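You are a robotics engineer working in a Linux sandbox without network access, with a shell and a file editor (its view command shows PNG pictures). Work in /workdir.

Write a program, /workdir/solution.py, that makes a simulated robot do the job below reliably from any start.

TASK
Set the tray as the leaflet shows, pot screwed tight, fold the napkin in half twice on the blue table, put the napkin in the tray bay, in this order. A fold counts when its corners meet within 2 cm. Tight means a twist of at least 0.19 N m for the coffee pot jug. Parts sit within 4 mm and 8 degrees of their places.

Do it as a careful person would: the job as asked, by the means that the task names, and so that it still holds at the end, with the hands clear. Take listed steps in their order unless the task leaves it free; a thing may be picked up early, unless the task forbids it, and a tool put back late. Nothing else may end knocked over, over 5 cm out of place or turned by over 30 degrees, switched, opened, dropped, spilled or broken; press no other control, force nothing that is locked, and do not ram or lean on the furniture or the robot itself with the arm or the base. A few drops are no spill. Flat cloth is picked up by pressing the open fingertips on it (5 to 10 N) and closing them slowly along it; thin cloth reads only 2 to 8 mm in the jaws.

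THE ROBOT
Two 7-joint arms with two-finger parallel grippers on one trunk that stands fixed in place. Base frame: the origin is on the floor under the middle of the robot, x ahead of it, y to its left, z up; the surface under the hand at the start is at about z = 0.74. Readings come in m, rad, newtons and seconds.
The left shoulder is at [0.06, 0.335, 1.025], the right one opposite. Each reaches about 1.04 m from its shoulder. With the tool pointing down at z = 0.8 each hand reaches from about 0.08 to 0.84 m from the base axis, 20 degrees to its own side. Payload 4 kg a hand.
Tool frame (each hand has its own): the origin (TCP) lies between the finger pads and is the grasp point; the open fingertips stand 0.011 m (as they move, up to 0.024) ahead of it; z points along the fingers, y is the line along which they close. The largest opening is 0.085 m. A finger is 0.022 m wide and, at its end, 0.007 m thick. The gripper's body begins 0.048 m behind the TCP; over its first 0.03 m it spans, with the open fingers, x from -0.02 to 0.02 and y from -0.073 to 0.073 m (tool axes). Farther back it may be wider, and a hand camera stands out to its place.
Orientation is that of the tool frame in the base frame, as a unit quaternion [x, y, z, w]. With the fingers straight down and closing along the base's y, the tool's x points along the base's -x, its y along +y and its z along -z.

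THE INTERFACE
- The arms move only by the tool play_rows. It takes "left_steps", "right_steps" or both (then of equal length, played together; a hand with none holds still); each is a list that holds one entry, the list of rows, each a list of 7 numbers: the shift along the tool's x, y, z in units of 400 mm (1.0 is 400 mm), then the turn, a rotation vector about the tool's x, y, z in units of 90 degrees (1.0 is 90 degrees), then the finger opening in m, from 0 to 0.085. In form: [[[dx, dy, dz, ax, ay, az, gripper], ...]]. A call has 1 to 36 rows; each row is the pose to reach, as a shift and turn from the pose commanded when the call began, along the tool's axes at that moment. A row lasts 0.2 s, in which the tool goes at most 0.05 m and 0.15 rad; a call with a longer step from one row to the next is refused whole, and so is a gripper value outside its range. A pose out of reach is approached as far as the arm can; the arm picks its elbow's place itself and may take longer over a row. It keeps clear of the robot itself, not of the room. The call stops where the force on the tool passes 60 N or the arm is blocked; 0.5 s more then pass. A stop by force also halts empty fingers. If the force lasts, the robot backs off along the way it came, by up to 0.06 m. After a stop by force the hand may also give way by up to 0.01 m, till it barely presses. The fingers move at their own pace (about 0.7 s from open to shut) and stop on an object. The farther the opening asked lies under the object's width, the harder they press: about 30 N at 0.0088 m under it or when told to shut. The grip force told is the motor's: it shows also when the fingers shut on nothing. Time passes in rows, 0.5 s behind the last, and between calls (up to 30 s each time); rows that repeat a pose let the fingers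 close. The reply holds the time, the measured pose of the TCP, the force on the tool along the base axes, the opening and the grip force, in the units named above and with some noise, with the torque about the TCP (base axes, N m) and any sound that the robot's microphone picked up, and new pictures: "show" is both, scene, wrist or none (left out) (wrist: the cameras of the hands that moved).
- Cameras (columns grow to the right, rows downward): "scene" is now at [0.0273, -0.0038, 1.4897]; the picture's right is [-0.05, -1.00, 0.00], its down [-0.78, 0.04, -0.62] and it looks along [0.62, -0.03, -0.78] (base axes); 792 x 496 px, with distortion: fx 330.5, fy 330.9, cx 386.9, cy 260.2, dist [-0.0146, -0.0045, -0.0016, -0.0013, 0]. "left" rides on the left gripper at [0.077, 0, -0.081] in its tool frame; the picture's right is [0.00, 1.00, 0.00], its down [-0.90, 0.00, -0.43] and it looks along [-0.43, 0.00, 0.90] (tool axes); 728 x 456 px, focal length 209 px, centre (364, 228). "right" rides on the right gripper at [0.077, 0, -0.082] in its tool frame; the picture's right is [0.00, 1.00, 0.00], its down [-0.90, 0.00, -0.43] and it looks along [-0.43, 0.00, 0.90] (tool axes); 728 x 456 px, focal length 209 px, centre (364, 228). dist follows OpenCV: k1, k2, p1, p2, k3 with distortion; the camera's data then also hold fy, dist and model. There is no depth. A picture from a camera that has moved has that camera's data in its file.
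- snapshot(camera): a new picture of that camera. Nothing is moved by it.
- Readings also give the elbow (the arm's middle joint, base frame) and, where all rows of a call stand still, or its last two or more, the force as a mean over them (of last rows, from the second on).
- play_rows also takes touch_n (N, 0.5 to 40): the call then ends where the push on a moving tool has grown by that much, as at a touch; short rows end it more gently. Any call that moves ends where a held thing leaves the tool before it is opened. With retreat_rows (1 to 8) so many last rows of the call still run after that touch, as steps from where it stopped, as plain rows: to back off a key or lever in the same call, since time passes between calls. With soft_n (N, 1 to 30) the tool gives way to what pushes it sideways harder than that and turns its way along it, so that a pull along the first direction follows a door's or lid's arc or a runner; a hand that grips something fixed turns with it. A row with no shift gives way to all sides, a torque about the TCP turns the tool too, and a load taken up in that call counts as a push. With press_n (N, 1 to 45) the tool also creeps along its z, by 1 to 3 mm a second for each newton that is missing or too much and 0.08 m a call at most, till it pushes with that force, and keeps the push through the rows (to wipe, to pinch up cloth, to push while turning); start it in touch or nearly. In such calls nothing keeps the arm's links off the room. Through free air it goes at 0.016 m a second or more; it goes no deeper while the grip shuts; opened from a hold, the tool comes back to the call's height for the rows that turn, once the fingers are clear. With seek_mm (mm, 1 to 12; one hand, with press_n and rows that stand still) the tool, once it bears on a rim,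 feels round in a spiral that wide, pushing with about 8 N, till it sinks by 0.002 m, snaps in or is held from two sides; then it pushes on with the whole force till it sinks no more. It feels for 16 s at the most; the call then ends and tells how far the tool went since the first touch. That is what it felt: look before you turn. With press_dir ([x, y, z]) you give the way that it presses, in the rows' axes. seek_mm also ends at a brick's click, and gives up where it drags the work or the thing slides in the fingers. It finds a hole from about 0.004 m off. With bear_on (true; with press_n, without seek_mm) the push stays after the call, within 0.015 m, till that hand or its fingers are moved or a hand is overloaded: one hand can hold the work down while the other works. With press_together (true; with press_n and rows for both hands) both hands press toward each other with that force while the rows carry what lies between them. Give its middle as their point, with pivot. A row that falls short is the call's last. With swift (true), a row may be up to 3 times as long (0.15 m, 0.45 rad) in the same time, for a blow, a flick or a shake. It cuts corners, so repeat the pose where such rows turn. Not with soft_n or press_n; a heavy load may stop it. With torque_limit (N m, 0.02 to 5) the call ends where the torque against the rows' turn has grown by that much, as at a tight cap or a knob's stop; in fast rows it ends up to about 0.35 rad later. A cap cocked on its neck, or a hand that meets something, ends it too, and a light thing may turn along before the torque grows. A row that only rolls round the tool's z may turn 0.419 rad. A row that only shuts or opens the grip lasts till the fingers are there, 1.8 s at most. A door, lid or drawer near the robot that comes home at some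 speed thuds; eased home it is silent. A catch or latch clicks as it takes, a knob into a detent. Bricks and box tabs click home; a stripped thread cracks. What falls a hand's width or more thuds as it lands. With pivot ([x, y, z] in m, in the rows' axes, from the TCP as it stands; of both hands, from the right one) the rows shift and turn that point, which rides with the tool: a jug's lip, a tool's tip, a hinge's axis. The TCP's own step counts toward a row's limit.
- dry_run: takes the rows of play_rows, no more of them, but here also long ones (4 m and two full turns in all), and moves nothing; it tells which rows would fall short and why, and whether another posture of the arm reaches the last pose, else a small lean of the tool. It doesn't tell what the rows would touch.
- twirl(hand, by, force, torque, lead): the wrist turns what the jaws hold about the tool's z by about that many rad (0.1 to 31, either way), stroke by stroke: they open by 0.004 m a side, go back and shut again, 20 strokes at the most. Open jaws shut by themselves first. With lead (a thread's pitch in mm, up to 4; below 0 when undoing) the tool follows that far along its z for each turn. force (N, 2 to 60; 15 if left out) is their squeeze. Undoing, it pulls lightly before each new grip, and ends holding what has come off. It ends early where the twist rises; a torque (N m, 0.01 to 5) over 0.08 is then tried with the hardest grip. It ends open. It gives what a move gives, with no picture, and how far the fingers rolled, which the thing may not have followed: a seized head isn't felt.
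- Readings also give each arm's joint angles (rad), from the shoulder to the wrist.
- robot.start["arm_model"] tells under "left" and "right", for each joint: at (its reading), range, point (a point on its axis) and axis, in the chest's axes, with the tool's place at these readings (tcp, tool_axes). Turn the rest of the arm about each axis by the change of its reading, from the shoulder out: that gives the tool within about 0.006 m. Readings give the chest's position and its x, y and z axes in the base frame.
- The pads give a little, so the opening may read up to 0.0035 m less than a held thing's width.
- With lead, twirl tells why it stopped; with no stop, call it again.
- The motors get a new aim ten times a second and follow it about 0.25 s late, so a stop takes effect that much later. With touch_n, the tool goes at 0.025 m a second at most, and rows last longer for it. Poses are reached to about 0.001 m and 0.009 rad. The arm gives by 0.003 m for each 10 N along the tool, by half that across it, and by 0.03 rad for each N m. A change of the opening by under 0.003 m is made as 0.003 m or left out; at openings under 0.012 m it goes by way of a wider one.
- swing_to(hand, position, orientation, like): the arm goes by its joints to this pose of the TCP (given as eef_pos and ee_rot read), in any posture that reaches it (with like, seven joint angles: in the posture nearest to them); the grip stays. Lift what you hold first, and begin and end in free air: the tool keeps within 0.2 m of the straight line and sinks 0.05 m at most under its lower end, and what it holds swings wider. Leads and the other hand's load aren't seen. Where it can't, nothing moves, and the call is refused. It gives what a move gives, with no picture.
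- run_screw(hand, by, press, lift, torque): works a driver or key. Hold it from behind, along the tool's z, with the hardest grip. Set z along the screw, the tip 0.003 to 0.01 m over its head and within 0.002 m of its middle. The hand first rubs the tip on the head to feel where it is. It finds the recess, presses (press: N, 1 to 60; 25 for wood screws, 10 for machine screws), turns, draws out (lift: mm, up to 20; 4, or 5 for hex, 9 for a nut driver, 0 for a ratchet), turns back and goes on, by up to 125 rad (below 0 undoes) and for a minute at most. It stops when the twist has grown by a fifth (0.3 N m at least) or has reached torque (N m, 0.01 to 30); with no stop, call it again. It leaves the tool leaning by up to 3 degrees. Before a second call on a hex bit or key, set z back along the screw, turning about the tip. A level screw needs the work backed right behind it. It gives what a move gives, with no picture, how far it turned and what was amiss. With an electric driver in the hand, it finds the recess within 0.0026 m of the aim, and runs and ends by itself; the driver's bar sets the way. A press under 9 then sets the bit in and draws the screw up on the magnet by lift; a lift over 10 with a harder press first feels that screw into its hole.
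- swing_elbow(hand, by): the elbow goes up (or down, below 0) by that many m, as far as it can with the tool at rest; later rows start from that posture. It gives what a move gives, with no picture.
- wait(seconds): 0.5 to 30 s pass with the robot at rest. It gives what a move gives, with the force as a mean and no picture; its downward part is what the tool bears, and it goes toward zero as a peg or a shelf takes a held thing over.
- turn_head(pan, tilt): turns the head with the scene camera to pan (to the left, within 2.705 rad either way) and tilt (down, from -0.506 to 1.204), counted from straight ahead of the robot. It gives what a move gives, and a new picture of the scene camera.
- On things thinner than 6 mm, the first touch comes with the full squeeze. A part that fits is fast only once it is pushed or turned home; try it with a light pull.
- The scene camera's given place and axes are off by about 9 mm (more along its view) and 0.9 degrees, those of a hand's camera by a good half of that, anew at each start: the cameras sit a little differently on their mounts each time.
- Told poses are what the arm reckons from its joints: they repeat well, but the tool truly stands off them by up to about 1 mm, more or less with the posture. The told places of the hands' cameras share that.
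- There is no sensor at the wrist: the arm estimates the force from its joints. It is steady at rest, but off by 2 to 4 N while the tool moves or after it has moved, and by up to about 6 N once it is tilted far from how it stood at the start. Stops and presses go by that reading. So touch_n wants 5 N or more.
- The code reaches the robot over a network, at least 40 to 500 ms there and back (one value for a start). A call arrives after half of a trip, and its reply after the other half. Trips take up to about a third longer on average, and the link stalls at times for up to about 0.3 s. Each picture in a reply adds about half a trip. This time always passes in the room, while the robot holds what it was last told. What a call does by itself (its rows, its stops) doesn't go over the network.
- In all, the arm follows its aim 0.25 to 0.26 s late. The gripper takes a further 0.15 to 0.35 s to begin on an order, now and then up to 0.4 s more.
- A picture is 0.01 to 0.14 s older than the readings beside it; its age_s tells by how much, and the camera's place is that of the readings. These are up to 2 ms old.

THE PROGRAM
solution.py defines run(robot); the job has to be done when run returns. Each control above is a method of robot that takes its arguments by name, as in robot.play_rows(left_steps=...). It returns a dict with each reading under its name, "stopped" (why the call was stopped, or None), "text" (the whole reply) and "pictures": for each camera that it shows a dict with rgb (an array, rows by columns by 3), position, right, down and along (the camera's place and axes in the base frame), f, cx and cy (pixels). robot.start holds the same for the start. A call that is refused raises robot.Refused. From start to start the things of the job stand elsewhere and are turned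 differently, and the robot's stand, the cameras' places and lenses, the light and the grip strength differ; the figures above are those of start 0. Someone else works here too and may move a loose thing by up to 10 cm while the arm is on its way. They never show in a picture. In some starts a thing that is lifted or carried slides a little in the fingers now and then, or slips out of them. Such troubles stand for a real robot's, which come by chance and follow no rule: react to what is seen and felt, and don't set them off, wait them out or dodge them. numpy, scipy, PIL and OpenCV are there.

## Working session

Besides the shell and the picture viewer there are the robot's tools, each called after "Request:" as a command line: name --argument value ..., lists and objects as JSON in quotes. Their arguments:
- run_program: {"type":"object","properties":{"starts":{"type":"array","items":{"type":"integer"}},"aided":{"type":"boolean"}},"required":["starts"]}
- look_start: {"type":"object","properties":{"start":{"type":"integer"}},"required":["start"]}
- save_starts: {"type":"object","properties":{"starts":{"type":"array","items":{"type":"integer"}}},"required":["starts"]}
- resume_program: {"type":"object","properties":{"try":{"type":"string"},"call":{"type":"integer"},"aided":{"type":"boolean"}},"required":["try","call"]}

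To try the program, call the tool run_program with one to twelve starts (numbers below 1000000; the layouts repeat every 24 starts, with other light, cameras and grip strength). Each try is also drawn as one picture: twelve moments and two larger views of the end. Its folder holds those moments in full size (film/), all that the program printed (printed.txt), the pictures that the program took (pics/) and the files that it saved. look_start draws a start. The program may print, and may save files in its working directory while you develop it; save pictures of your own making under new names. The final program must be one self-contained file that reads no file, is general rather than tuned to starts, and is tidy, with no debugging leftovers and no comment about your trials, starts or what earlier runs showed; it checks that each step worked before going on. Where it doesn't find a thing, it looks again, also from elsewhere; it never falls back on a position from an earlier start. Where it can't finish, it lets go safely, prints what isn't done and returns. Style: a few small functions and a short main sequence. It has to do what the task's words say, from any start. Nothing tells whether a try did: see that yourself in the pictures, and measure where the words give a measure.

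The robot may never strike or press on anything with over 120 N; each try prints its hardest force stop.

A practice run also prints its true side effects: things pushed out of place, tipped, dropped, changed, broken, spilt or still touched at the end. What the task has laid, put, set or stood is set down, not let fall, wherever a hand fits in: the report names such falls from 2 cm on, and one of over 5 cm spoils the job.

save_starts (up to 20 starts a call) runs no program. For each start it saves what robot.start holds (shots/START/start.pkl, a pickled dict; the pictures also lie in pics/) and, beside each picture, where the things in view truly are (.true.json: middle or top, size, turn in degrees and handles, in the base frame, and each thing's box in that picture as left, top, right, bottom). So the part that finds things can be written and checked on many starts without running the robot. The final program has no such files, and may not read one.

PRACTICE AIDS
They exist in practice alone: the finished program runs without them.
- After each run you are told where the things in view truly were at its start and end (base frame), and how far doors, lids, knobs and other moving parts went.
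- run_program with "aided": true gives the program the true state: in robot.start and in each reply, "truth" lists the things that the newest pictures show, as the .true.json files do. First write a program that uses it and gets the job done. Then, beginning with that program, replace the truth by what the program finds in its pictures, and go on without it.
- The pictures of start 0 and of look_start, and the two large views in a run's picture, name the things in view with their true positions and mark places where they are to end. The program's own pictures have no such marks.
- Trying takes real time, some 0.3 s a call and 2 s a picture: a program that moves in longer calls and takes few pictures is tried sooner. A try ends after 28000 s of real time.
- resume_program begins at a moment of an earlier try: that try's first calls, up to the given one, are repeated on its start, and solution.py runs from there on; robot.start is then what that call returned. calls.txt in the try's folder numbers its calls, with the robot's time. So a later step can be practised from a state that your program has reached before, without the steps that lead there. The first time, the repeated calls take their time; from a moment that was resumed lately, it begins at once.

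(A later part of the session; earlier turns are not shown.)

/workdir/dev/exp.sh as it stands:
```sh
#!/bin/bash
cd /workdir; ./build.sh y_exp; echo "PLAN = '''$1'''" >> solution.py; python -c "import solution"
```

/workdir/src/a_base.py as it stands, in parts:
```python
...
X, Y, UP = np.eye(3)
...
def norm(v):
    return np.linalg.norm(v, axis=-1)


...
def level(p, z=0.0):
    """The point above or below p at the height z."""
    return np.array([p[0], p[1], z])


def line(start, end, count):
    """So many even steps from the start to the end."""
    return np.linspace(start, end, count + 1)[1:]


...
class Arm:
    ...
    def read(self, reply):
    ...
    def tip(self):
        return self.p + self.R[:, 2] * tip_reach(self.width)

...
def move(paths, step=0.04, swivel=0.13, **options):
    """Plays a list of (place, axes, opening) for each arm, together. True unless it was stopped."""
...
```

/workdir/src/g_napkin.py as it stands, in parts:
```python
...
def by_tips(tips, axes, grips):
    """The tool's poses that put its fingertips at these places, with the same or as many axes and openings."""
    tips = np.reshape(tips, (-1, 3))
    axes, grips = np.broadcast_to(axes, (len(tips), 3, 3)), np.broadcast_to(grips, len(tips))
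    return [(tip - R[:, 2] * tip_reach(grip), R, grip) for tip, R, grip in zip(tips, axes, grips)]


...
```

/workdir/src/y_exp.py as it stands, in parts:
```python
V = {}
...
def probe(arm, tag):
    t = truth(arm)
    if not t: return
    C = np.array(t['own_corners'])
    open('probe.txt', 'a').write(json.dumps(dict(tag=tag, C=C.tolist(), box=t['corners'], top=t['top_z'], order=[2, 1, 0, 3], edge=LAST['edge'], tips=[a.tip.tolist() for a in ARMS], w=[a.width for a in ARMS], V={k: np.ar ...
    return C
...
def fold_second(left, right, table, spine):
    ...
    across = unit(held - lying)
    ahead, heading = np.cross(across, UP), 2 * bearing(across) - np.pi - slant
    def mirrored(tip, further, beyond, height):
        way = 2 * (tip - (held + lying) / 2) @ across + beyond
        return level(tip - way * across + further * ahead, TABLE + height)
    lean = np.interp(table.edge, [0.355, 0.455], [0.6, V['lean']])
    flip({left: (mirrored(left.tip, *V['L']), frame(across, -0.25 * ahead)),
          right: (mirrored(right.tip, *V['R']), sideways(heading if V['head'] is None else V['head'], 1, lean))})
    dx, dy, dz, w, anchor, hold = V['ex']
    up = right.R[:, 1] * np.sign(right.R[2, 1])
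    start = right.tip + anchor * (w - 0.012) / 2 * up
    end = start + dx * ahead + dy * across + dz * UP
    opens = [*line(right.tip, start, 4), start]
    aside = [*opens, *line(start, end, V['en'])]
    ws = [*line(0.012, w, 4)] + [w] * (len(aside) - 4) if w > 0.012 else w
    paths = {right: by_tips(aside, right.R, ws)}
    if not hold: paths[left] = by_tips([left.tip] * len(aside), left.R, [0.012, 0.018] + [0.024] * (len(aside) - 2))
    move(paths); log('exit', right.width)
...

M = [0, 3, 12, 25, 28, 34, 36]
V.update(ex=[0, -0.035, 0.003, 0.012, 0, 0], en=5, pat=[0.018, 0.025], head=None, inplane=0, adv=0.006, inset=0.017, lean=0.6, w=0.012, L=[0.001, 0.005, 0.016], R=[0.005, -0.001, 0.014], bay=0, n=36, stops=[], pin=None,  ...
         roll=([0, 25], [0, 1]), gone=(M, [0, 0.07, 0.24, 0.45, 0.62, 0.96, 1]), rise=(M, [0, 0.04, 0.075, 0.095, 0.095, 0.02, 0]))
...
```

```bash
cd /workdir && python dev/t5.py 068 flip1 let_go1 let_go2 pat1 | cut -c1-240; python dev/t5.py 069 flip1 pat1 pat2 | cut -c1-200; python dev/t5.py 064 flip1 pat1 pat2 | cut -c1-200; ls runs/068_start1203 runs/068_start1203/pics | head -60
```

```text
R=[-0.002, -0.008, 0.014] pin=None
  068 1203 len 147 slide[ -4   6] |flip1 S 34 [  0   5  32][  8   7  28] |let_go1 S308 [ -4 306   3][  2 300   0] |let_go2 S 11 [  0  -4   2][  6   0   8] |pat1 S 11 [  1  -6   2][  5   0   8]
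  068 1210 len 136 slide[ -4   6] |flip1 S170 [  4   6  30][116 120  32] |let_go1 S307 [ 12 305   8][ 18 299   6] |let_go2 S178 [  4 -16   4][113 122  29] |pat1 S181 [  2 -18   2][113 122  30]
  068 1219 len 142 slide[ -2   0] |flip1 S 40 [  2  10  36][  8  14  32] |let_go1 S309 [ -1 306   3][  4 299   0] |let_go2 S 23 [-12   4  12][ -2   7  18] |pat1 S 19 [-12   8   4][ -6   9  10]
  068 1227 len 141 slide[  0  -2] |flip1 S 31 [ -3   8  28][  4  13  22] |let_go1 S310 [ 11 306   8][ 18 298   6] |let_go2 S 23 [-14   8  12][ -3   4  15] |pat1 S 25 [-16  14   2][ -6   5   9]
  068 1243 len 142 slide[ -4   2] |flip1 S 40 [  5   7  36][ 11  11  30] |let_go1 S307 [  2 304   6][  8 300   4] |let_go2 S 17 [ -8   3   8][  2   3  14] |pat1 S 11 [ -7   5   2][  0   2   8]
  068 1251 len 143 slide[ -4   2] |flip1 S 33 [  1   6  30][  8   9  26] |let_go1 S307 [  0 304   5][  6 300   2] |let_go2 S 16 [ -2   9   6][  2   6  12] |pat1 S 14 [ -2   8   5][  2   5  10]
  068 1253 len 146 slide[ -4   6] |flip1 S 46 [  6  26  32][ 12  16  28] |let_go1 S309 [  0 306   4][  5 298   1] |let_go2 S 16 [  8   0   4][  8   6  10] |pat1 S 15 [  8   0   4][  8   6   9]
  068 1277 len 144 slide[ -2   1] |flip1 S 48 [ -4  22  38][  7  19  26] |let_go1 S311 [  4 306   6][ 12 298   4] |let_go2 S 18 [ -7   4  -2][  3  14   7] |pat1 S 19 [ -7   4   0][  2  14   8]
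     flip1 mean [ 55.4   1.5  11.2  32.9  21.6  26.1  27.9 -21.6] sd [43.7  3.4  7.7  3.6 35.6 35.9  3.   2. ]
     let_go1 mean [308.6   2.9 305.5   5.2   9.2 298.8   3.1 -19.3] sd [1.4 5.2 0.7 1.7 5.8 0.8 2.5 1.3]
     let_go2 mean [ 37.8  -3.7   0.9   5.7  16.2  20.1  14.3 -21.6] sd [53.   7.2  7.7  4.5 36.7 38.5  6.5  2. ]
     pat1 mean [ 36.8  -4.2   1.8   2.4  14.6  20.2  11.6 -21.6] sd [54.7  7.5  9.4  1.6 37.5 38.5  7.2  1.9]
R=[0.005, -0.005, 0.014] pin=[0.035, 0.008, 0.45]
  068 1205 len 146 slide[ -2  -2] |flip1 S 38 [  8  12  32][ 11  16  26] |let_go1 S309 [  8 306   7][ 12 299   6] |let_go2 S 37 [  8  12  31][ 11  16  26] |pat1 S 16 [ -8  10   2][  2  10   8]
  068 1229 len 144 slide[ -2  -6] |flip1 S 43 [ 12  14  37][ 18  14  31] |let_go1 S306 [ -2 304   2][  5 300   0] |let_go2 S 44 [ 20  13  36][ 24  15  30] |pat1 S 17 [ -3   8  -1][ -2   6  15]
  068 1234 len 154 slide[  4 -16] |flip1 S 41 [  4  20  32][  9  24  26] |let_go1 S309 [  4 306   6][ 11 299   6] |let_go2 S 41 [  4  21  30][ 10  25  24] |pat1 S 27 [-12  17   4][ -6  19  13]
  068 1258 len 152 slide[  2 -14] |flip1 S 43 [  5  20  36][ 12  22  30] |let_go1 S306 [  0 304   5][  6 298   1] |let_go2 S 43 [  8  20  35][ 15  22  28] |pat1 S 28 [-14  22  -6][ -4  12   4]
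     flip1 mean [ 41.2   7.4  16.6  34.   12.6  19.1  28.2 -19.1] sd [2.2 3.3 3.6 2.5 3.6 4.2 2.3 2.2]
     let_go1 mean [307.6   2.8 305.2   5.2   8.8 298.8   3.2 -20.2] sd [1.5 3.9 0.8 1.8 3.1 0.8 2.5 0.6]
     let_go2 mean [ 41.3   9.9  16.6  33.1  15.1  19.6  27.1 -22.9] sd [2.7 5.8 4.1 2.4 5.7 4.2 2.1 4.5]
     pat1 mean [ 21.9  -9.2  14.1  -0.2  -2.8  11.9  10.  -20. ] sd [5.4 4.1 5.7 3.8 2.9 4.6 4.3 2. ]
R=[0.004, -0.001, 0.014]
  069 1205 len 147 slide[  1  -8] |flip1 S 46 [  0  22  38][  6  20  30] |pat1 S 24 [ -8  18   5][  4   6   6] |pat2 S 20 [-11  15   0][  0   7   4]
  069 1229 len 132 slide[ -3   4] |flip1 S 48 [ 12  10  42][ 18  10  37] |pat1 S 21 [  9  -2   2][ 13 -14   4] |pat2 S 23 [  6  -3   0][ 12 -18   2]
  069 1234 len 137 slide[ -3   2] |flip1 S 48 [ 12  15  42][ 18  13  34] |pat1 S 16 [ -4   6   4][ 10  -2   8] |pat2 S 13 [ -6   0   0][  6  -4   4]
  069 1258 len 139 slide[ -2   4] |flip1 S 41 [  8  11  38][ 15   9  30] |pat1 S 14 [ -2   8   2][  8   0   6] |pat2 S 12 [ -4   2   0][  6  -4   4]
  069 1275 len 140 slide[ -5   2] |flip1 S 51 [ 16  12  44][ 22  10  36] |pat1 S 19 [ -5   4  10][  7   2  16] |pat2 S 13 [ -6   2   4][  4   2  12]
     flip1 mean [ 47.1   9.6  13.9  40.6  15.8  12.5  33.2 -21.9] sd [3.2 5.4 4.4 2.7 5.3 4.  3.2 2.2]
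     pat1 mean [ 18.9  -2.1   6.7   4.4   8.3  -1.9   7.6 -21.6] sd [3.7 5.9 6.9 2.8 2.8 6.4 4.2 2.5]
     pat2 mean [ 16.4  -4.5   2.9   1.3   5.7  -3.3   4.9 191.6] sd [4.4 5.4 6.3 1.6 4.1 8.5 3.4 2.9]
R=[0.004, -0.001, 0.019]
  069 1203 len 135 slide[ -4   3] |flip1 S 55 [ 14  13  49][ 20   9  39] |pat1 S 14 [ -4   2   6][  8  -2  10] |pat2 S 13 [ -8   0   6][  3  -2  10]
  069 1210 len 142 slide[  0  -3] |flip1 S 55 [ 10  18  48][ 16  15  40] |pat1 S 13 [  2 -10   1][  6  -2  10] |pat2 S 17 [ -4 -12   1][  0   1   5]
  069 1219 len 140 slide[ -2   1] |flip1 S 56 [ 11  18  50][ 17  14  44] |pat1 S 16 [ -3  10   4][  4   4  10] |pat2 S 14 [ -6   4   2][ -1   1   6]
  069 1227 len 134 slide[ -4  -2] |flip1 S 52 [ 14  12  48][ 19  14  40] |pat1 S 23 [ -1 -16   2][  5 -14  16] |pat2 S 28 [ -7 -24   2][ -2 -14   4]
  069 1243 len 134 slide[ -2  -2] |flip1 S 51 [ 12  14  46][ 17  14  40] |pat1 S 31 [  4 -28  -4][ 10 -16  12] |pat2 S 30 [ -6 -28   0][ -6  -6   3]
  069 1251 len 139 slide[ -4   4] |flip1 S 53 [ 14  12  48][ 22  10  39] |pat1 S 13 [ -2   2   6][  8   1   9] |pat2 S 10 [ -6  -2   2][  4  -1   8]
  069 1253 len 138 slide[ -4   4] |flip1 S 52 [ 12  10  47][ 18   8  36] |pat1 S 18 [  8  -4   4][ 14   2  10] |pat2 S 18 [  2 -10   1][ 10   4   9]
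     flip1 mean [ 53.4  12.3  14.   48.1  18.6  12.   39.6 -21.8] sd [2.  1.7 2.8 1.2 1.8 2.9 2.1 1.7]
     pat1 mean [ 18.3   0.3  -6.1   2.6   8.   -3.6  10.9 -21.6] sd [ 6.   3.9 11.5  3.2  3.1  7.1  2.1  2.2]
     pat2 mean [ 18.5  -5.  -10.5   2.1   1.   -2.4   6.4 192.9] sd [ 7.1  3.  11.4  1.6  4.7  5.2  2.2  1.9]

  064 1203 len 128 slide[ -2   6] |flip1 S 45 [ 10   0  40][ 17   0  32] |pat1 S 16 [ -4  -4   6][  6 -12   5] |pat2 S 14 [ -6  -3   0][  6 -12   2]
  064 1205 len 136 slide[ -1  -6] |flip1 S 49 [  8  16  43][ 14  14  36] |pat1 S 15 [-10   6   2][ -4   2   6] |pat2 S 16 [-12   2   0][ -6  -3   3]
  064 1210 len 141 slide[ -1  -2] |flip1 S 53 [ 10  19  44][ 14  17  38] |pat1 S 12 [  1  -8   6][  3   3   9] |pat2 S 17 [ -1  -9   0][  1   7   5]
  064 1218 len 134 slide[ -2  -6] |flip1 S 53 [ 11  16  47][ 16  18  39] |pat1 S 15 [-10   6   3][ -2   3   8] |pat2 S 18 [-14   4   0][ -7  -1   3]
  064 1219 len 132 slide[ -6   6] |flip1 S 48 [ 15   8  42][ 21   8  36] |pat1 S 17 [ -2   2   8][  8  -3  12] |pat2 S 11 [ -6  -1   1][  4  -3   6]
  064 1227 len 134 slide[ -6   1] |flip1 S 50 [ 18   8  44][ 24   6  35] |pat1 S 24 [  0 -22  -6][  3 -14   4] |pat2 S 21 [  0 -20   2][ -6   0   4]
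  064 1229 len 135 slide[ -4   4] |flip1 S 45 [ 16   9  38][ 20   7  32] |pat1 S 17 [  0   5   4][ 12  -8   4] |pat2 S 18 [  0  -3   2][ 10 -11   6]
  064 1234 len 134 slide[ -5   4] |flip1 S 49 [ 14   9  44][ 20   9  36] |pat1 S 19 [  7   2   4][ 16  -5   8] |pat2 S 13 [  3   2   3][  8  -4   7]
     flip1 mean [ 48.9  12.6  10.6  42.9  18.4  10.1  35.5 -22.1] sd [2.9 3.2 6.  2.4 3.2 5.5 2.3 2.9]
     pat1 mean [ 16.8  -2.2  -1.6   3.4   5.3  -4.2   7.2 -21.8] sd [3.4 5.2 8.8 3.7 6.1 6.4 2.5 2.6]
     pat2 mean [ 16.   -4.3  -3.5   1.    1.3  -3.4   4.5 192.4] sd [3.  5.6 7.1 1.  6.5 5.6 1.6 3.9]
runs/068_start1203:
calls.txt
film
film.png
log.txt
pics
printed.txt
probe.txt
solution.py

runs/068_start1203/pics:
000_left.json
000_left.png
000_right.json
000_right.png
000_scene.json
000_scene.png
010_left.json
010_left.png
014_left.json
014_left.png
025_right.json
025_right.png
031_right.json
031_right.png
036_right.json
036_right.png
039_right.json
039_right.png
043_right.json
043_right.png
050_right.json
050_right.png
051_right.json
051_right.png
```

```bash
cd /workdir && cat runs/069_start1243/calls.txt | cut -c1-110 | sed -n 25,60p; ls runs/069_start1243/pics runs/069_start1243/film; cat dev/mont.py
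```

```text
25 79.1 s play_rows
26 79.2 s snapshot
27 87.2 s play_rows
28 87.4 s snapshot
29 91.6 s play_rows
30 94.9 s play_rows
31 95.0 s snapshot
32 98.5 s play_rows
33 100.6 s play_rows
34 101.9 s play_rows
35 102.8 s play_rows
36 104.5 s play_rows
37 104.6 s snapshot
38 104.9 s snapshot
39 106.2 s play_rows
40 110.4 s swing_to
41 111.5 s play_rows
42 114.9 s play_rows
43 117.6 s play_rows
44 117.8 s snapshot
45 121.3 s play_rows
46 125.6 s play_rows
47 130.1 s play_rows
48 134.6 s play_rows
49 139.1 s play_rows
50 139.2 s snapshot
51 144.0 s play_rows
52 145.3 s play_rows
53 146.2 s play_rows
54 147.8 s play_rows
55 148.0 s snapshot
56 149.6 s play_rows
57 149.7 s snapshot
runs/069_start1243/film:
00_0s.png
01_16s.png
02_29s.png
03_35s.png
04_54s.png
05_71s.png
06_87s.png
07_101s.png
08_115s.png
09_121s.png
10_139s.png
11_150s.png

runs/069_start1243/pics:
000_left.json
000_left.png
000_right.json
000_right.png
000_scene.json
000_scene.png
010_left.json
010_left.png
014_left.json
014_left.png
025_right.json
025_right.png
031_right.json
031_right.png
036_right.json
036_right.png
039_right.json
039_right.png
043_right.json
043_right.png
050_right.json
050_right.png
051_right.json
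051_right.png
059_right.json
059_right.png
068_right.json
068_right.png
074_right.json
074_right.png
076_right.json
076_right.png
import sys,cv2,numpy as np
def mont(files,out,cols=2,crop=None,scale=1.0,label=True):
    import os; files=[f for f in files if not isinstance(f,str) or os.path.exists(f)]
    ims=[]
    for f in files:
        im=cv2.imread(f) if isinstance(f,str) else f
        if crop: im=im[crop[1]:crop[3],crop[0]:crop[2]]
        if scale!=1: im=cv2.resize(im,None,fx=scale,fy=scale,interpolation=cv2.INTER_CUBIC if scale>1 else cv2.INTER_AREA)
        im=im.copy()
        if label and isinstance(f,str): cv2.putText(im,f[-32:],(3,12),0,0.42,(0,255,255),1)
        ims.append(im)
    h=max(i.shape[0] for i in ims);w=max(i.shape[1] for i in ims)
    rows=(len(ims)+cols-1)//cols
    M=np.zeros((rows*h,cols*w,3),np.uint8)
    for k,i in enumerate(ims): M[k//cols*h:k//cols*h+i.shape[0],k%cols*w:k%cols*w+i.shape[1]]=i
    cv2.imwrite(out,M)
if __name__=='__main__':
    import argparse
    a=argparse.ArgumentParser();a.add_argument('out');a.add_argument('files',nargs='+');a.add_argument('-c',type=int,default=2);a.add_argument('-s',type=float,default=1);a.add_argument('--crop')
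    a=a.parse_args();mont(a.files,a.out,a.c,[int(x) for x in a.crop.split(',')] if a.crop else None,a.s)
```

```bash
cd /workdir && rm -f v/m.png; python dev/mont.py v/m.png runs/069_start1243/pics/{036,039,043,050,051,059}_right.png -c 2 -s 1.0; cat runs/069_start1243/calls.txt | head -3
```

```text
1 1.3 s play_rows
2 10.9 s swing_to
3 16.2 s play_rows
```

View /workdir/v/m.png

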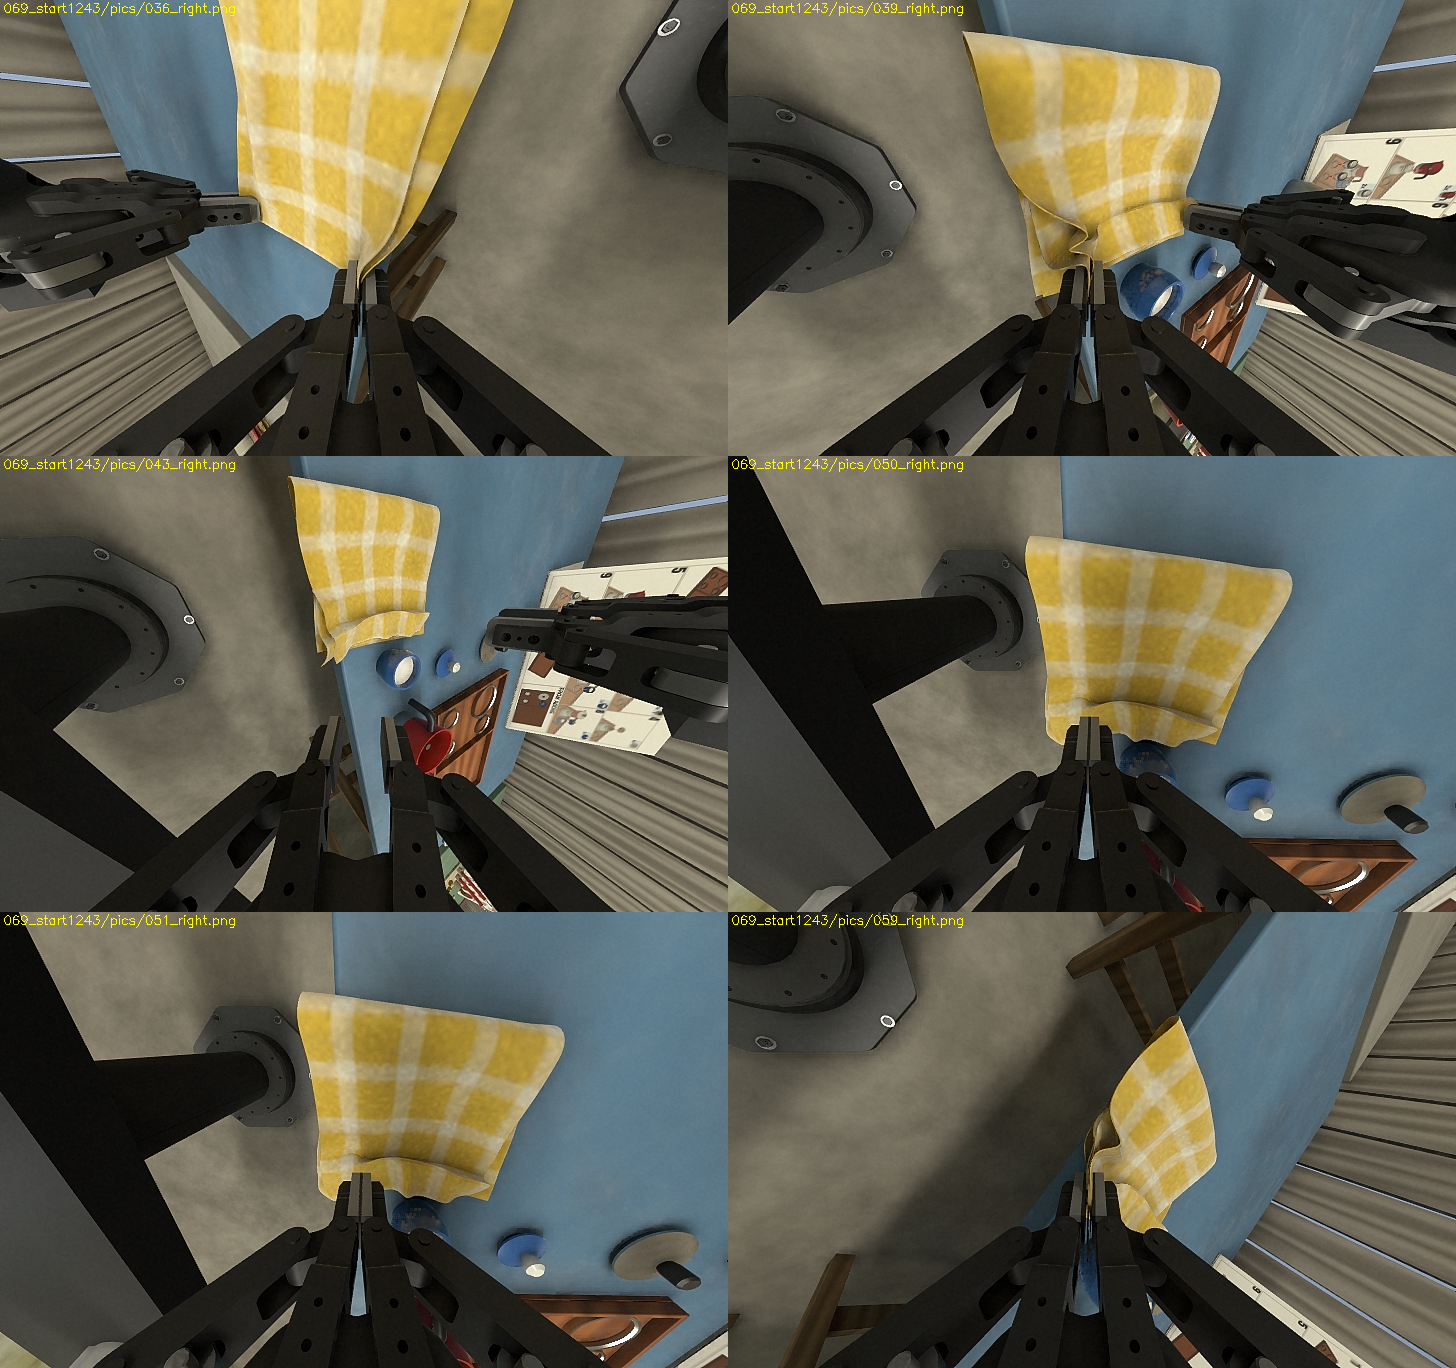

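```bash
cd /workdir
python - <<'E'
s=open('src/y_exp.py').read()
old="    dx, dy, dz, w, anchor, hold = V['ex']\n"
new='''    goal = {a: (a.tip.copy(), a.R.copy()) for a in (left, right)}
    base = C[1:3].mean(0)
    for k in V['again']:
        C = probe(right, 'look'); shift = level(C[1:3].mean(0) - base)
        way = np.array([[0, 0]] + BACK + PROF[k]) / 1000
        curve = np.concatenate([line(a, b, max(1, int(round(norm(b - a) / 0.018)))) for a, b in zip(way, way[1:])])
        move({a: by_tips(tip + shift * np.minimum(line(0, 2, len(curve)), 1)[:, None] + curve @ [across, UP], R, 0) for a, (tip, R) in goal.items()})
    if V['again']: probe(right, 'look')
'''+old
assert old in s; s=s.replace(old,new)
s=s.replace("M = [0, 3,", '''BACK = [[35, 35], [100, 75], [170, 75]]
PROF = [[[148, 95], [102, 95], [11, 20], [5, 10], [0, 0]],
        [[102, 80], [20, 14], [8, 3], [0, 0]],
        [[135, 100], [95, 100], [45, 40], [18, 6], [8, 0], [0, 0]],
        [[140, 110], [110, 115], [70, 75], [25, 15], [10, 3], [0, 0]]]
M = [0, 3,''')
s=s.replace("V.update(ex=","V.update(again=[], ex=")
open('src/y_exp.py','w').write(s)
E
grep -n "def line" -A4 src/a_base.py; grep -n "def level" -A4 src/a_base.py; grep -n "^def move" -A45 src/*.py | cut -c1-170; dev/exp.sh "V.update(again=[pick(0,1,2,3) for _ in range(5)])"
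```

```text
48:def line(start, end, count):
49-    """So many even steps from the start to the end."""
50-    return np.linspace(start, end, count + 1)[1:]
51-
52-
43:def level(p, z=0.0):
44-    """The point above or below p at the height z."""
45-    return np.array([p[0], p[1], z])
46-
47-
src/a_base.py:154:def move(paths, step=0.04, swivel=0.13, **options):
src/a_base.py-155-    """Plays a list of (place, axes, opening) for each arm, together. True unless it was stopped."""
src/a_base.py-156-    arms, poses = list(paths), [[(arm.p, arm.R, arm.grip) for arm in paths]]
src/a_base.py-157-    for goals in zip(*paths.values()):
src/a_base.py-158-        legs = [(p, q - p, R, turn_between(R, S), grip) for (p, R, _), (q, S, grip) in zip(poses[-1], goals)]
src/a_base.py-159-        count = 1 + int(max(max(norm(shift) / step, norm(spin) / swivel) for _, shift, _, spin, _ in legs))
src/a_base.py-160-        for share in np.arange(1, count + 1) / count:
src/a_base.py-161-            poses.append([(p + shift * share, turn(spin * share) @ R, grip) for p, shift, R, spin, grip in legs])
src/a_base.py-162-    for first in range(1, len(poses), 36):
src/a_base.py-163-        batch = poses[first:first + 36]
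src/a_base.py-164-        rows = {arm.name + "_steps": [[arm.row(*pose[i]) for pose in batch]] for i, arm in enumerate(arms)}
src/a_base.py-165-        reply = arms[0].robot.play_rows(**rows, **options)
src/a_base.py-166-        for arm, pose in zip(arms, batch[-1]):
src/a_base.py-167-            arm.read(reply)
src/a_base.py-168-            arm.grip = pose[2]
src/a_base.py-169-        short = max(norm(arm.p - pose[0]) for arm, pose in zip(arms, batch[-1])) > 0.008
src/a_base.py-170-        if reply["stopped"] or (short and "press_n" not in options):
src/a_base.py-171-            return False
src/a_base.py-172-    return True
src/a_base.py-173-
src/a_base.py-174-
--
src/x_aided.py:10:def move(paths, **kw):
src/x_aided.py-11-    ok = _move(paths, **kw)
src/x_aided.py-12-    if not ok and 'touch_n' not in kw: print('NOT OK', LAST['r']['time'], [(a.name, np.round(a.p - p[-1][0], 3)) for a, p in paths.items()], LAST['r']['
src/x_aided.py-13-    return ok
src/x_aided.py-14-LAST = {}
src/x_aided.py-15-_read = Arm.read
src/x_aided.py-16-def read(s, r): LAST['r'] = r; return _read(s, r)
src/x_aided.py-17-Arm.read = read
src/x_aided.py-18-def snap(arm, tag):
src/x_aided.py-19-    r = arm.robot.snapshot(camera=arm.name); REC.append(dict(tag=tag, cam=arm.name, position=list(map(float, r['pictures'][arm.name]['position'])), p=ar
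src/x_aided.py-20-    json.dump(REC, open('rec.json', 'w')); return r['truth']
src/x_aided.py-21-def tfoot(t):
src/x_aided.py-22-    p = level(t['centre'], t['centre'][2] - t['size'][2] / 2)
src/x_aided.py-23-    return p - 0.010 * toward(np.radians(t['yaw'])) if 'jug' in t['name'] else p
src/x_aided.py-24-class Table:
src/x_aided.py-25-    def __init__(s, left, right):
src/x_aided.py-26-        s.parts, T = [], []
src/x_aided.py-27-        for k, views in enumerate(SURVEY):
src/x_aided.py-28-            poses = [(np.array(v[:3]), facing(*v[3:]), OPEN) for v in views]
src/x_aided.py-29-            if k == 0:
src/x_aided.py-30-                for a, p in zip((left, right), poses): a.swing(*p[:2], POSTURE)
src/x_aided.py-31-            else: move({left: poses[:1], right: poses[1:]})
src/x_aided.py-32-            T += snap(left, 'survey') + snap(right, 'survey')
src/x_aided.py-33-        left.go(np.array([0.42, 0.55, 1.0]), facing(0.3, 0.1))
src/x_aided.py-34-        for kind in KINDS:
src/x_aided.py-35-            for t in T:
src/x_aided.py-36-                if t['name'] == TRUE[kind.name] and not any(p.kind is kind and norm(p.foot - tfoot(t)) < 0.03 for p in s.parts): s.parts.append(Part(kin
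src/x_aided.py-37-        g = lambda n: [t for t in T if t['name'] == n][0]
src/x_aided.py-38-        s.tray = level(g('coffee tray')['centre'], TRAY_FLOOR); t = g('funnel rest'); c, u = level(t['centre']), toward(np.radians(t['yaw']))
src/x_aided.py-39-        s.fixed = [[*(c - 0.035 * u)[:2], 0.018, 0.779]]
src/x_aided.py-40-        t = g('coffee tray leaflet'); c, u = level(t['centre']), toward(np.radians(t['yaw'])); n = np.cross(UP, u); log('leaflet', np.round(c - s.tray, 
src/x_aided.py-41-        s.fixed += [[*(c + a * u + b * n)[:2], 0.03, z] for a in np.linspace(-0.18, 0.18, 10) for b, z in ((-0.065, 0.88), (-0.02, 1.005))]
src/x_aided.py-42-        s.rim = [[*(s.tray + [a, b, 0])[:2], 0.012, 0.76] for a in (-0.112, 0.112) for b in np.linspace(-0.19, 0.19, 12)] + [[*(s.tray + [a, b, 0])[:2],
src/x_aided.py-43-    def ring(s, k): return s.tray + RINGS[k]
src/x_aided.py-44-    def posts(s, but=None):
src/x_aided.py-45-        P = list(s.fixed) + s.rim
src/x_aided.py-46-        for p in s.parts:
src/x_aided.py-47-            if p is but or (but is not None and norm((p.foot - but.foot)[:2]) < 0.01): continue
src/x_aided.py-48-            P.append([*p.foot[:2], p.kind.radius, p.foot[2] + p.kind.height])
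src/x_aided.py-49-            if p.handle is not None: P += [[*(p.foot + r * toward(p.handle))[:2], 0.009, p.foot[2] + 0.068] for r in (-0.038, 0.045, 0.058)]
src/x_aided.py-50-        return np.array(P)
src/x_aided.py-51-    def find(s, arm, part, tag='find'):
src/x_aided.py-52-        T = snap(arm, tag + ' ' + part.kind.name)
src/x_aided.py-53-        for t in T:
src/x_aided.py-54-            if t['name'] == 'coffee tray': s.tray = level(t['centre'], TRAY_FLOOR)
src/x_aided.py-55-        c = [t for t in T if t['name'] == TRUE[part.kind.name]]
--
src/x_log.py:9:def move(paths, **kw):
src/x_log.py-10-    ok = _move(paths, **kw)
src/x_log.py-11-    if not ok and ('touch_n' not in kw or not LAST['r']['stopped']): log('NOT OK', *[x for a, p in paths.items() for x in (a.name, a.p - p[-1][0], np.roun
src/x_log.py-12-    return ok
src/x_log.py-13-def read(s, r): LAST['r'] = r; return _read(s, r)
src/x_log.py-14-class Spy:
src/x_log.py-15-    def __init__(s, robot): s.robot = robot
src/x_log.py-16-    def __getattr__(s, n): return getattr(s.robot, n)
src/x_log.py-17-    def snapshot(s, camera):
src/x_log.py-18-        r = LAST['snap'] = s.robot.snapshot(camera=camera); LAST['truth'] = r.get('truth', []); return r
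src/x_log.py-19-def view(s, arm):
src/x_log.py-20-    _view(s, arm); import sys
src/x_log.py-21-    REC.append(dict(tag=sys._getframe(1).f_code.co_name, t=LAST['r']['time'], cam=arm.name, position=list(map(float, s.told_eye)), p=arm.p.tolist(), R=arm
src/x_log.py-22-    json.dump(REC, open('rec.json', 'w'))
src/x_log.py-23-Arm.read, View.__init__ = read, view
src/x_log.py-24-def tfoot(t):
src/x_log.py-25-    p = level(t['centre'], t['centre'][2] - t['size'][2] / 2)
src/x_log.py-26-    return p - 0.010 * toward(np.radians(t['yaw'])) if 'jug' in t['name'] else p
src/x_log.py-27-def compare(name):
src/x_log.py-28-    f = getattr(Table, name)
src/x_log.py-29-    def g(s, arm, part, *a):
src/x_log.py-30-        r = f(s, arm, part, *a); c = [t for t in LAST['truth'] if t['name'] == TRUE[part.kind.name]]
src/x_log.py-31-        if c:
src/x_log.py-32-            t = min(c, key=lambda t: norm(tfoot(t) - part.foot)); h = part.kind.height / 2 * UP
src/x_log.py-33-            tr = [u for u in LAST['truth'] if u['name'] == 'coffee tray']
src/x_log.py-34-            log('    ERR', name, part.kind.name, part.foot + turn(part.tilt) @ h - h - tfoot(t), 'tilt', round(np.degrees(norm(part.tilt))), t['tilt'], 't
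src/x_log.py-35-                *(['handle', round(np.degrees(wrap(part.handle))), t['yaw']] if part.handle is not None else []))
src/x_log.py-36-        return r
src/x_log.py-37-    setattr(Table, name, g)
src/x_log.py-38-for _n in ('find', 'find_held', 'search'): compare(_n)
src/x_log.py-39-def mm(x): return '[' + ' '.join(str(int(round(v * 1e3))) for v in np.ravel(x)) + ']'
src/x_log.py-40-def check(tag, K, ref=None):
src/x_log.py-41-    t = [t for t in LAST['truth'] if t['name'] == 'napkin']
src/x_log.py-42-    sides = mm(norm(K - np.roll(K, -1, 0)))
src/x_log.py-43-    if not t: return log(tag, 'sides', sides)
src/x_log.py-44-    C = np.array(t[0]['own_corners']); S = int(1e3 * max(norm(a - b) for a in C for b in C)); xe = LAST['edge']
src/x_log.py-45-    if tag in ('flat', 'hover'): log(tag, 'c', mm(K.mean(0)[:2]), 'sides', sides, 'err', mm([(k - C[norm(C - k).argmin()])[:2] for k in K]), 'top', t[0]['
src/x_log.py-46-    if tag == 'strip':
src/x_log.py-47-        C = C[np.argsort(C[:, 1])]; a, b = C[:2][np.argsort(C[:2, 2])], C[2:][np.argsort(C[2:, 2])]
src/x_log.py-48-        s = f"strip top-low R{mm(a[1] - a[0])} L{mm(b[1] - b[0])} over{mm(xe - C[:, 0])} z{mm(C[:, 2] - TABLE)} seen-mean R{mm((K[2] - a.mean(0))[:2])} L{
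src/x_log.py-49-        LAST['order'] = [int(norm(np.array(t[0]['own_corners']) - c).argmin()) for c in (*a, *b[::-1])]
src/x_log.py-50-    if tag in ('square', 'bay', 'pushed'):
src/x_log.py-51-        C = C[LAST['order']]; D = C - C.mean(0)
src/x_log.py-52-        log(f"{tag} S={S} x{mm(D[:, 0])} y{mm(D[:, 1])} z{mm(C[:, 2] - TABLE)} over{mm(xe - C[:, 0].mean())} seen-mean{mm((K[2] - C.mean(0))[:2])} sides{s
src/x_log.py-53-        print(tag, S, LAST['g'] if tag == 'square' else '', end=' | ')
src/x_log.py-54-def dice(robot): return np.random.default_rng(int(robot.start['pictures']['scene']['f'] * 1000))
--
src/y_drop.py:3:def move(paths, **kw):
src/y_drop.py-4-    if 'share' in DROP and len(paths) == 1:
src/y_drop.py-5-        (arm, poses), = paths.items(); share = DROP.pop('share'); k = max(1, int(share * len(poses)))
src/y_drop.py-6-        poses = poses[:k] + [(p, R, min(OPEN, g + 0.03)) for p, R, g in (poses[k:] + poses[-1:] * 3)[:3]]
src/y_drop.py-7-        return _move2({arm: poses}, **kw)
src/y_drop.py-8-    return _move2(paths, **kw)
src/y_drop.py-9-def run(robot):
src/y_drop.py-10-    rng = dice(robot); robot = Spy(robot); left, right = Arm(robot, 'left'), Arm(robot, 'right'); arm = right
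src/y_drop.py-11-    table = Table(left, right); META = []
src/y_drop.py-12-    for part, (r, z) in zip(table.parts, zip([0, 0, 0, 0, 0, 1, 1, 2, 3], [0, .016, .06, .06, .12, 0, .03, 0, 0])):
src/y_drop.py-13-        for attempt in range(2):
src/y_drop.py-14-            try:
src/y_drop.py-15-                goal = table.ring(r) + z * UP; R = pick_up(arm, table, part, goal)
src/y_drop.py-16-                DROP['share'] = rng.uniform(0.1, 0.6)
src/y_drop.py-17-                if attempt == 1:
src/y_drop.py-18-                    share = DROP.pop('share'); p, R = pose_for(arm, part.foot + (goal - part.foot) * share * [1, 1, 0] + 0.035 * UP, arm.R)
src/y_drop.py-19-                    travel(arm, p, R, arm.grip, table.posts(part))
src/y_drop.py-20-                    arm.go(arm.p + 0.01 * UP, turn(rng.uniform(0.5, 0.9) * np.cross(arm.R[:, 2] * [1, 1, 0] + 0.3 * toward(rng.uniform(0, 6.3)), UP) / 0.
src/y_drop.py-21-                else:
src/y_drop.py-22-                    travel(arm, *pose_for(arm, goal + 0.018 * UP, R), arm.grip, table.posts(part))
src/y_drop.py-23-                spot = part.foot; release(arm, OPEN); n = len(REC)
src/y_drop.py-24-                look_around(arm, spot, table.posts(), 0.1)
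src/y_drop.py-25-                T = [t for rec in REC[n:] for t in rec['truth'] if t['name'] == TRUE[part.kind.name]]
src/y_drop.py-26-                if not T: print('lost', part.kind.name); break
src/y_drop.py-27-                t = min(T, key=lambda t: norm((t['centre'] - spot)[:2]))
src/y_drop.py-28-                META.append(dict(kind=part.kind.name, n=n, spot=spot.tolist(), truth=t, attempt=attempt, stand=table.stand.tolist(), fixed=[list(map(floa
src/y_drop.py-29-                print(part.kind.name[:6], attempt, t['tilt'], end='|')
src/y_drop.py-30-                part.foot, part.tilt, part.handle = tfoot(t), np.zeros(3), np.radians(t['yaw']) if part.kind.name == 'jug' else None
src/y_drop.py-31-                if t['tilt'] > 6: break
src/y_drop.py-32-            except Failed as e: print('FAILED', e); release(arm, OPEN); break
--
src/y_slip.py:3:def move(paths, **kw):
src/y_slip.py-4-    if 'share' in DROP and len(paths) == 1:
src/y_slip.py-5-        (arm, poses), = paths.items(); share = DROP.pop('share'); k = max(1, int(share * len(poses)))
src/y_slip.py-6-        poses = poses[:k] + [(p, R, min(OPEN, g + 0.03)) for p, R, g in (poses[k:] + poses[-1:] * 3)[:3]]
src/y_slip.py-7-        _move2({arm: poses}, **kw); log('DROPPED'); return False
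src/y_slip.py-8-    return _move2(paths, **kw)
src/y_slip.py-9-def put_down(arm, table, part, seat, R):
src/y_slip.py-10-    if id(part) not in DROP and DROP['rng'].random() < ODDS[part.kind.name]: DROP['share'] = DROP['rng'].uniform(0.1, 0.8); print('D', end='')
src/y_slip.py-11-    DROP[id(part)] = 1
src/y_slip.py-12-    return _put(arm, table, part, seat, R)
src/y_slip.py-13-ODDS = {'boiler': 0, 'funnel': 1, 'gasket': 1, 'jug': 0, 'pot lid': 0, 'sugar bowl': 1, 'bowl lid': 0, 'cup': 0}
src/y_slip.py-14-_search, _set = Table.search, set_part
src/y_slip.py-15-def search(s, arm, part):
src/y_slip.py-16-    try: _search(s, arm, part)
src/y_slip.py-17-    finally:
src/y_slip.py-18-        c = [t for r in REC[-3:] for t in r['truth'] if t['name'] == TRUE[part.kind.name]]
src/y_slip.py-19-        if c: print(f"({round(np.degrees(norm(part.tilt)))}/{min(c, key=lambda t: norm(tfoot(t) - part.foot))['tilt']})", end='')
src/y_slip.py-20-Table.search = search
src/y_slip.py-21-def set_part(arm, table, part, seat):
src/y_slip.py-22-    print(part.kind.name, end=' ')
src/y_slip.py-23-    try: _set(arm, table, part, seat); print(' ok', end='|')
src/y_slip.py-24-    except Failed as e:
src/y_slip.py-25-        print(' FAIL', str(e)[-22:], end='|'); log('FAILED', e); give_up(arm); arm.unwind()
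src/y_slip.py-26-        if part.kind.name in ('boiler', 'jug', 'sugar bowl'): raise
src/y_slip.py-27-def screw_jug(arm, table, jug, boiler): pass
src/y_slip.py-28-def run(robot):
src/y_slip.py-29-    DROP['rng'] = dice(robot); robot = Spy(robot); left, right = Arm(robot, 'left'), Arm(robot, 'right')
src/y_slip.py-30-    table = Table(left, right)
src/y_slip.py-31-    try: set_pot(right, table)
src/y_slip.py-32-    except Failed as e: pass
src/y_slip.py-33-    _, bowl, lid, cup, other = table.parts[4:]
src/y_slip.py-34-    try: set_part(right, table, bowl, lambda: table.ring(1)); set_part(right, table, lid, lambda: bowl.foot + 0.029 * UP)
src/y_slip.py-35-    except Failed as e: pass
src/y_slip.py-36-def screw_jug(arm, table, jug, boiler): stroke(arm, jug, 0.3); stroke(arm, jug, 0.3, press=18)
src/y_slip.py-37-def point_handle(*a): pass
```

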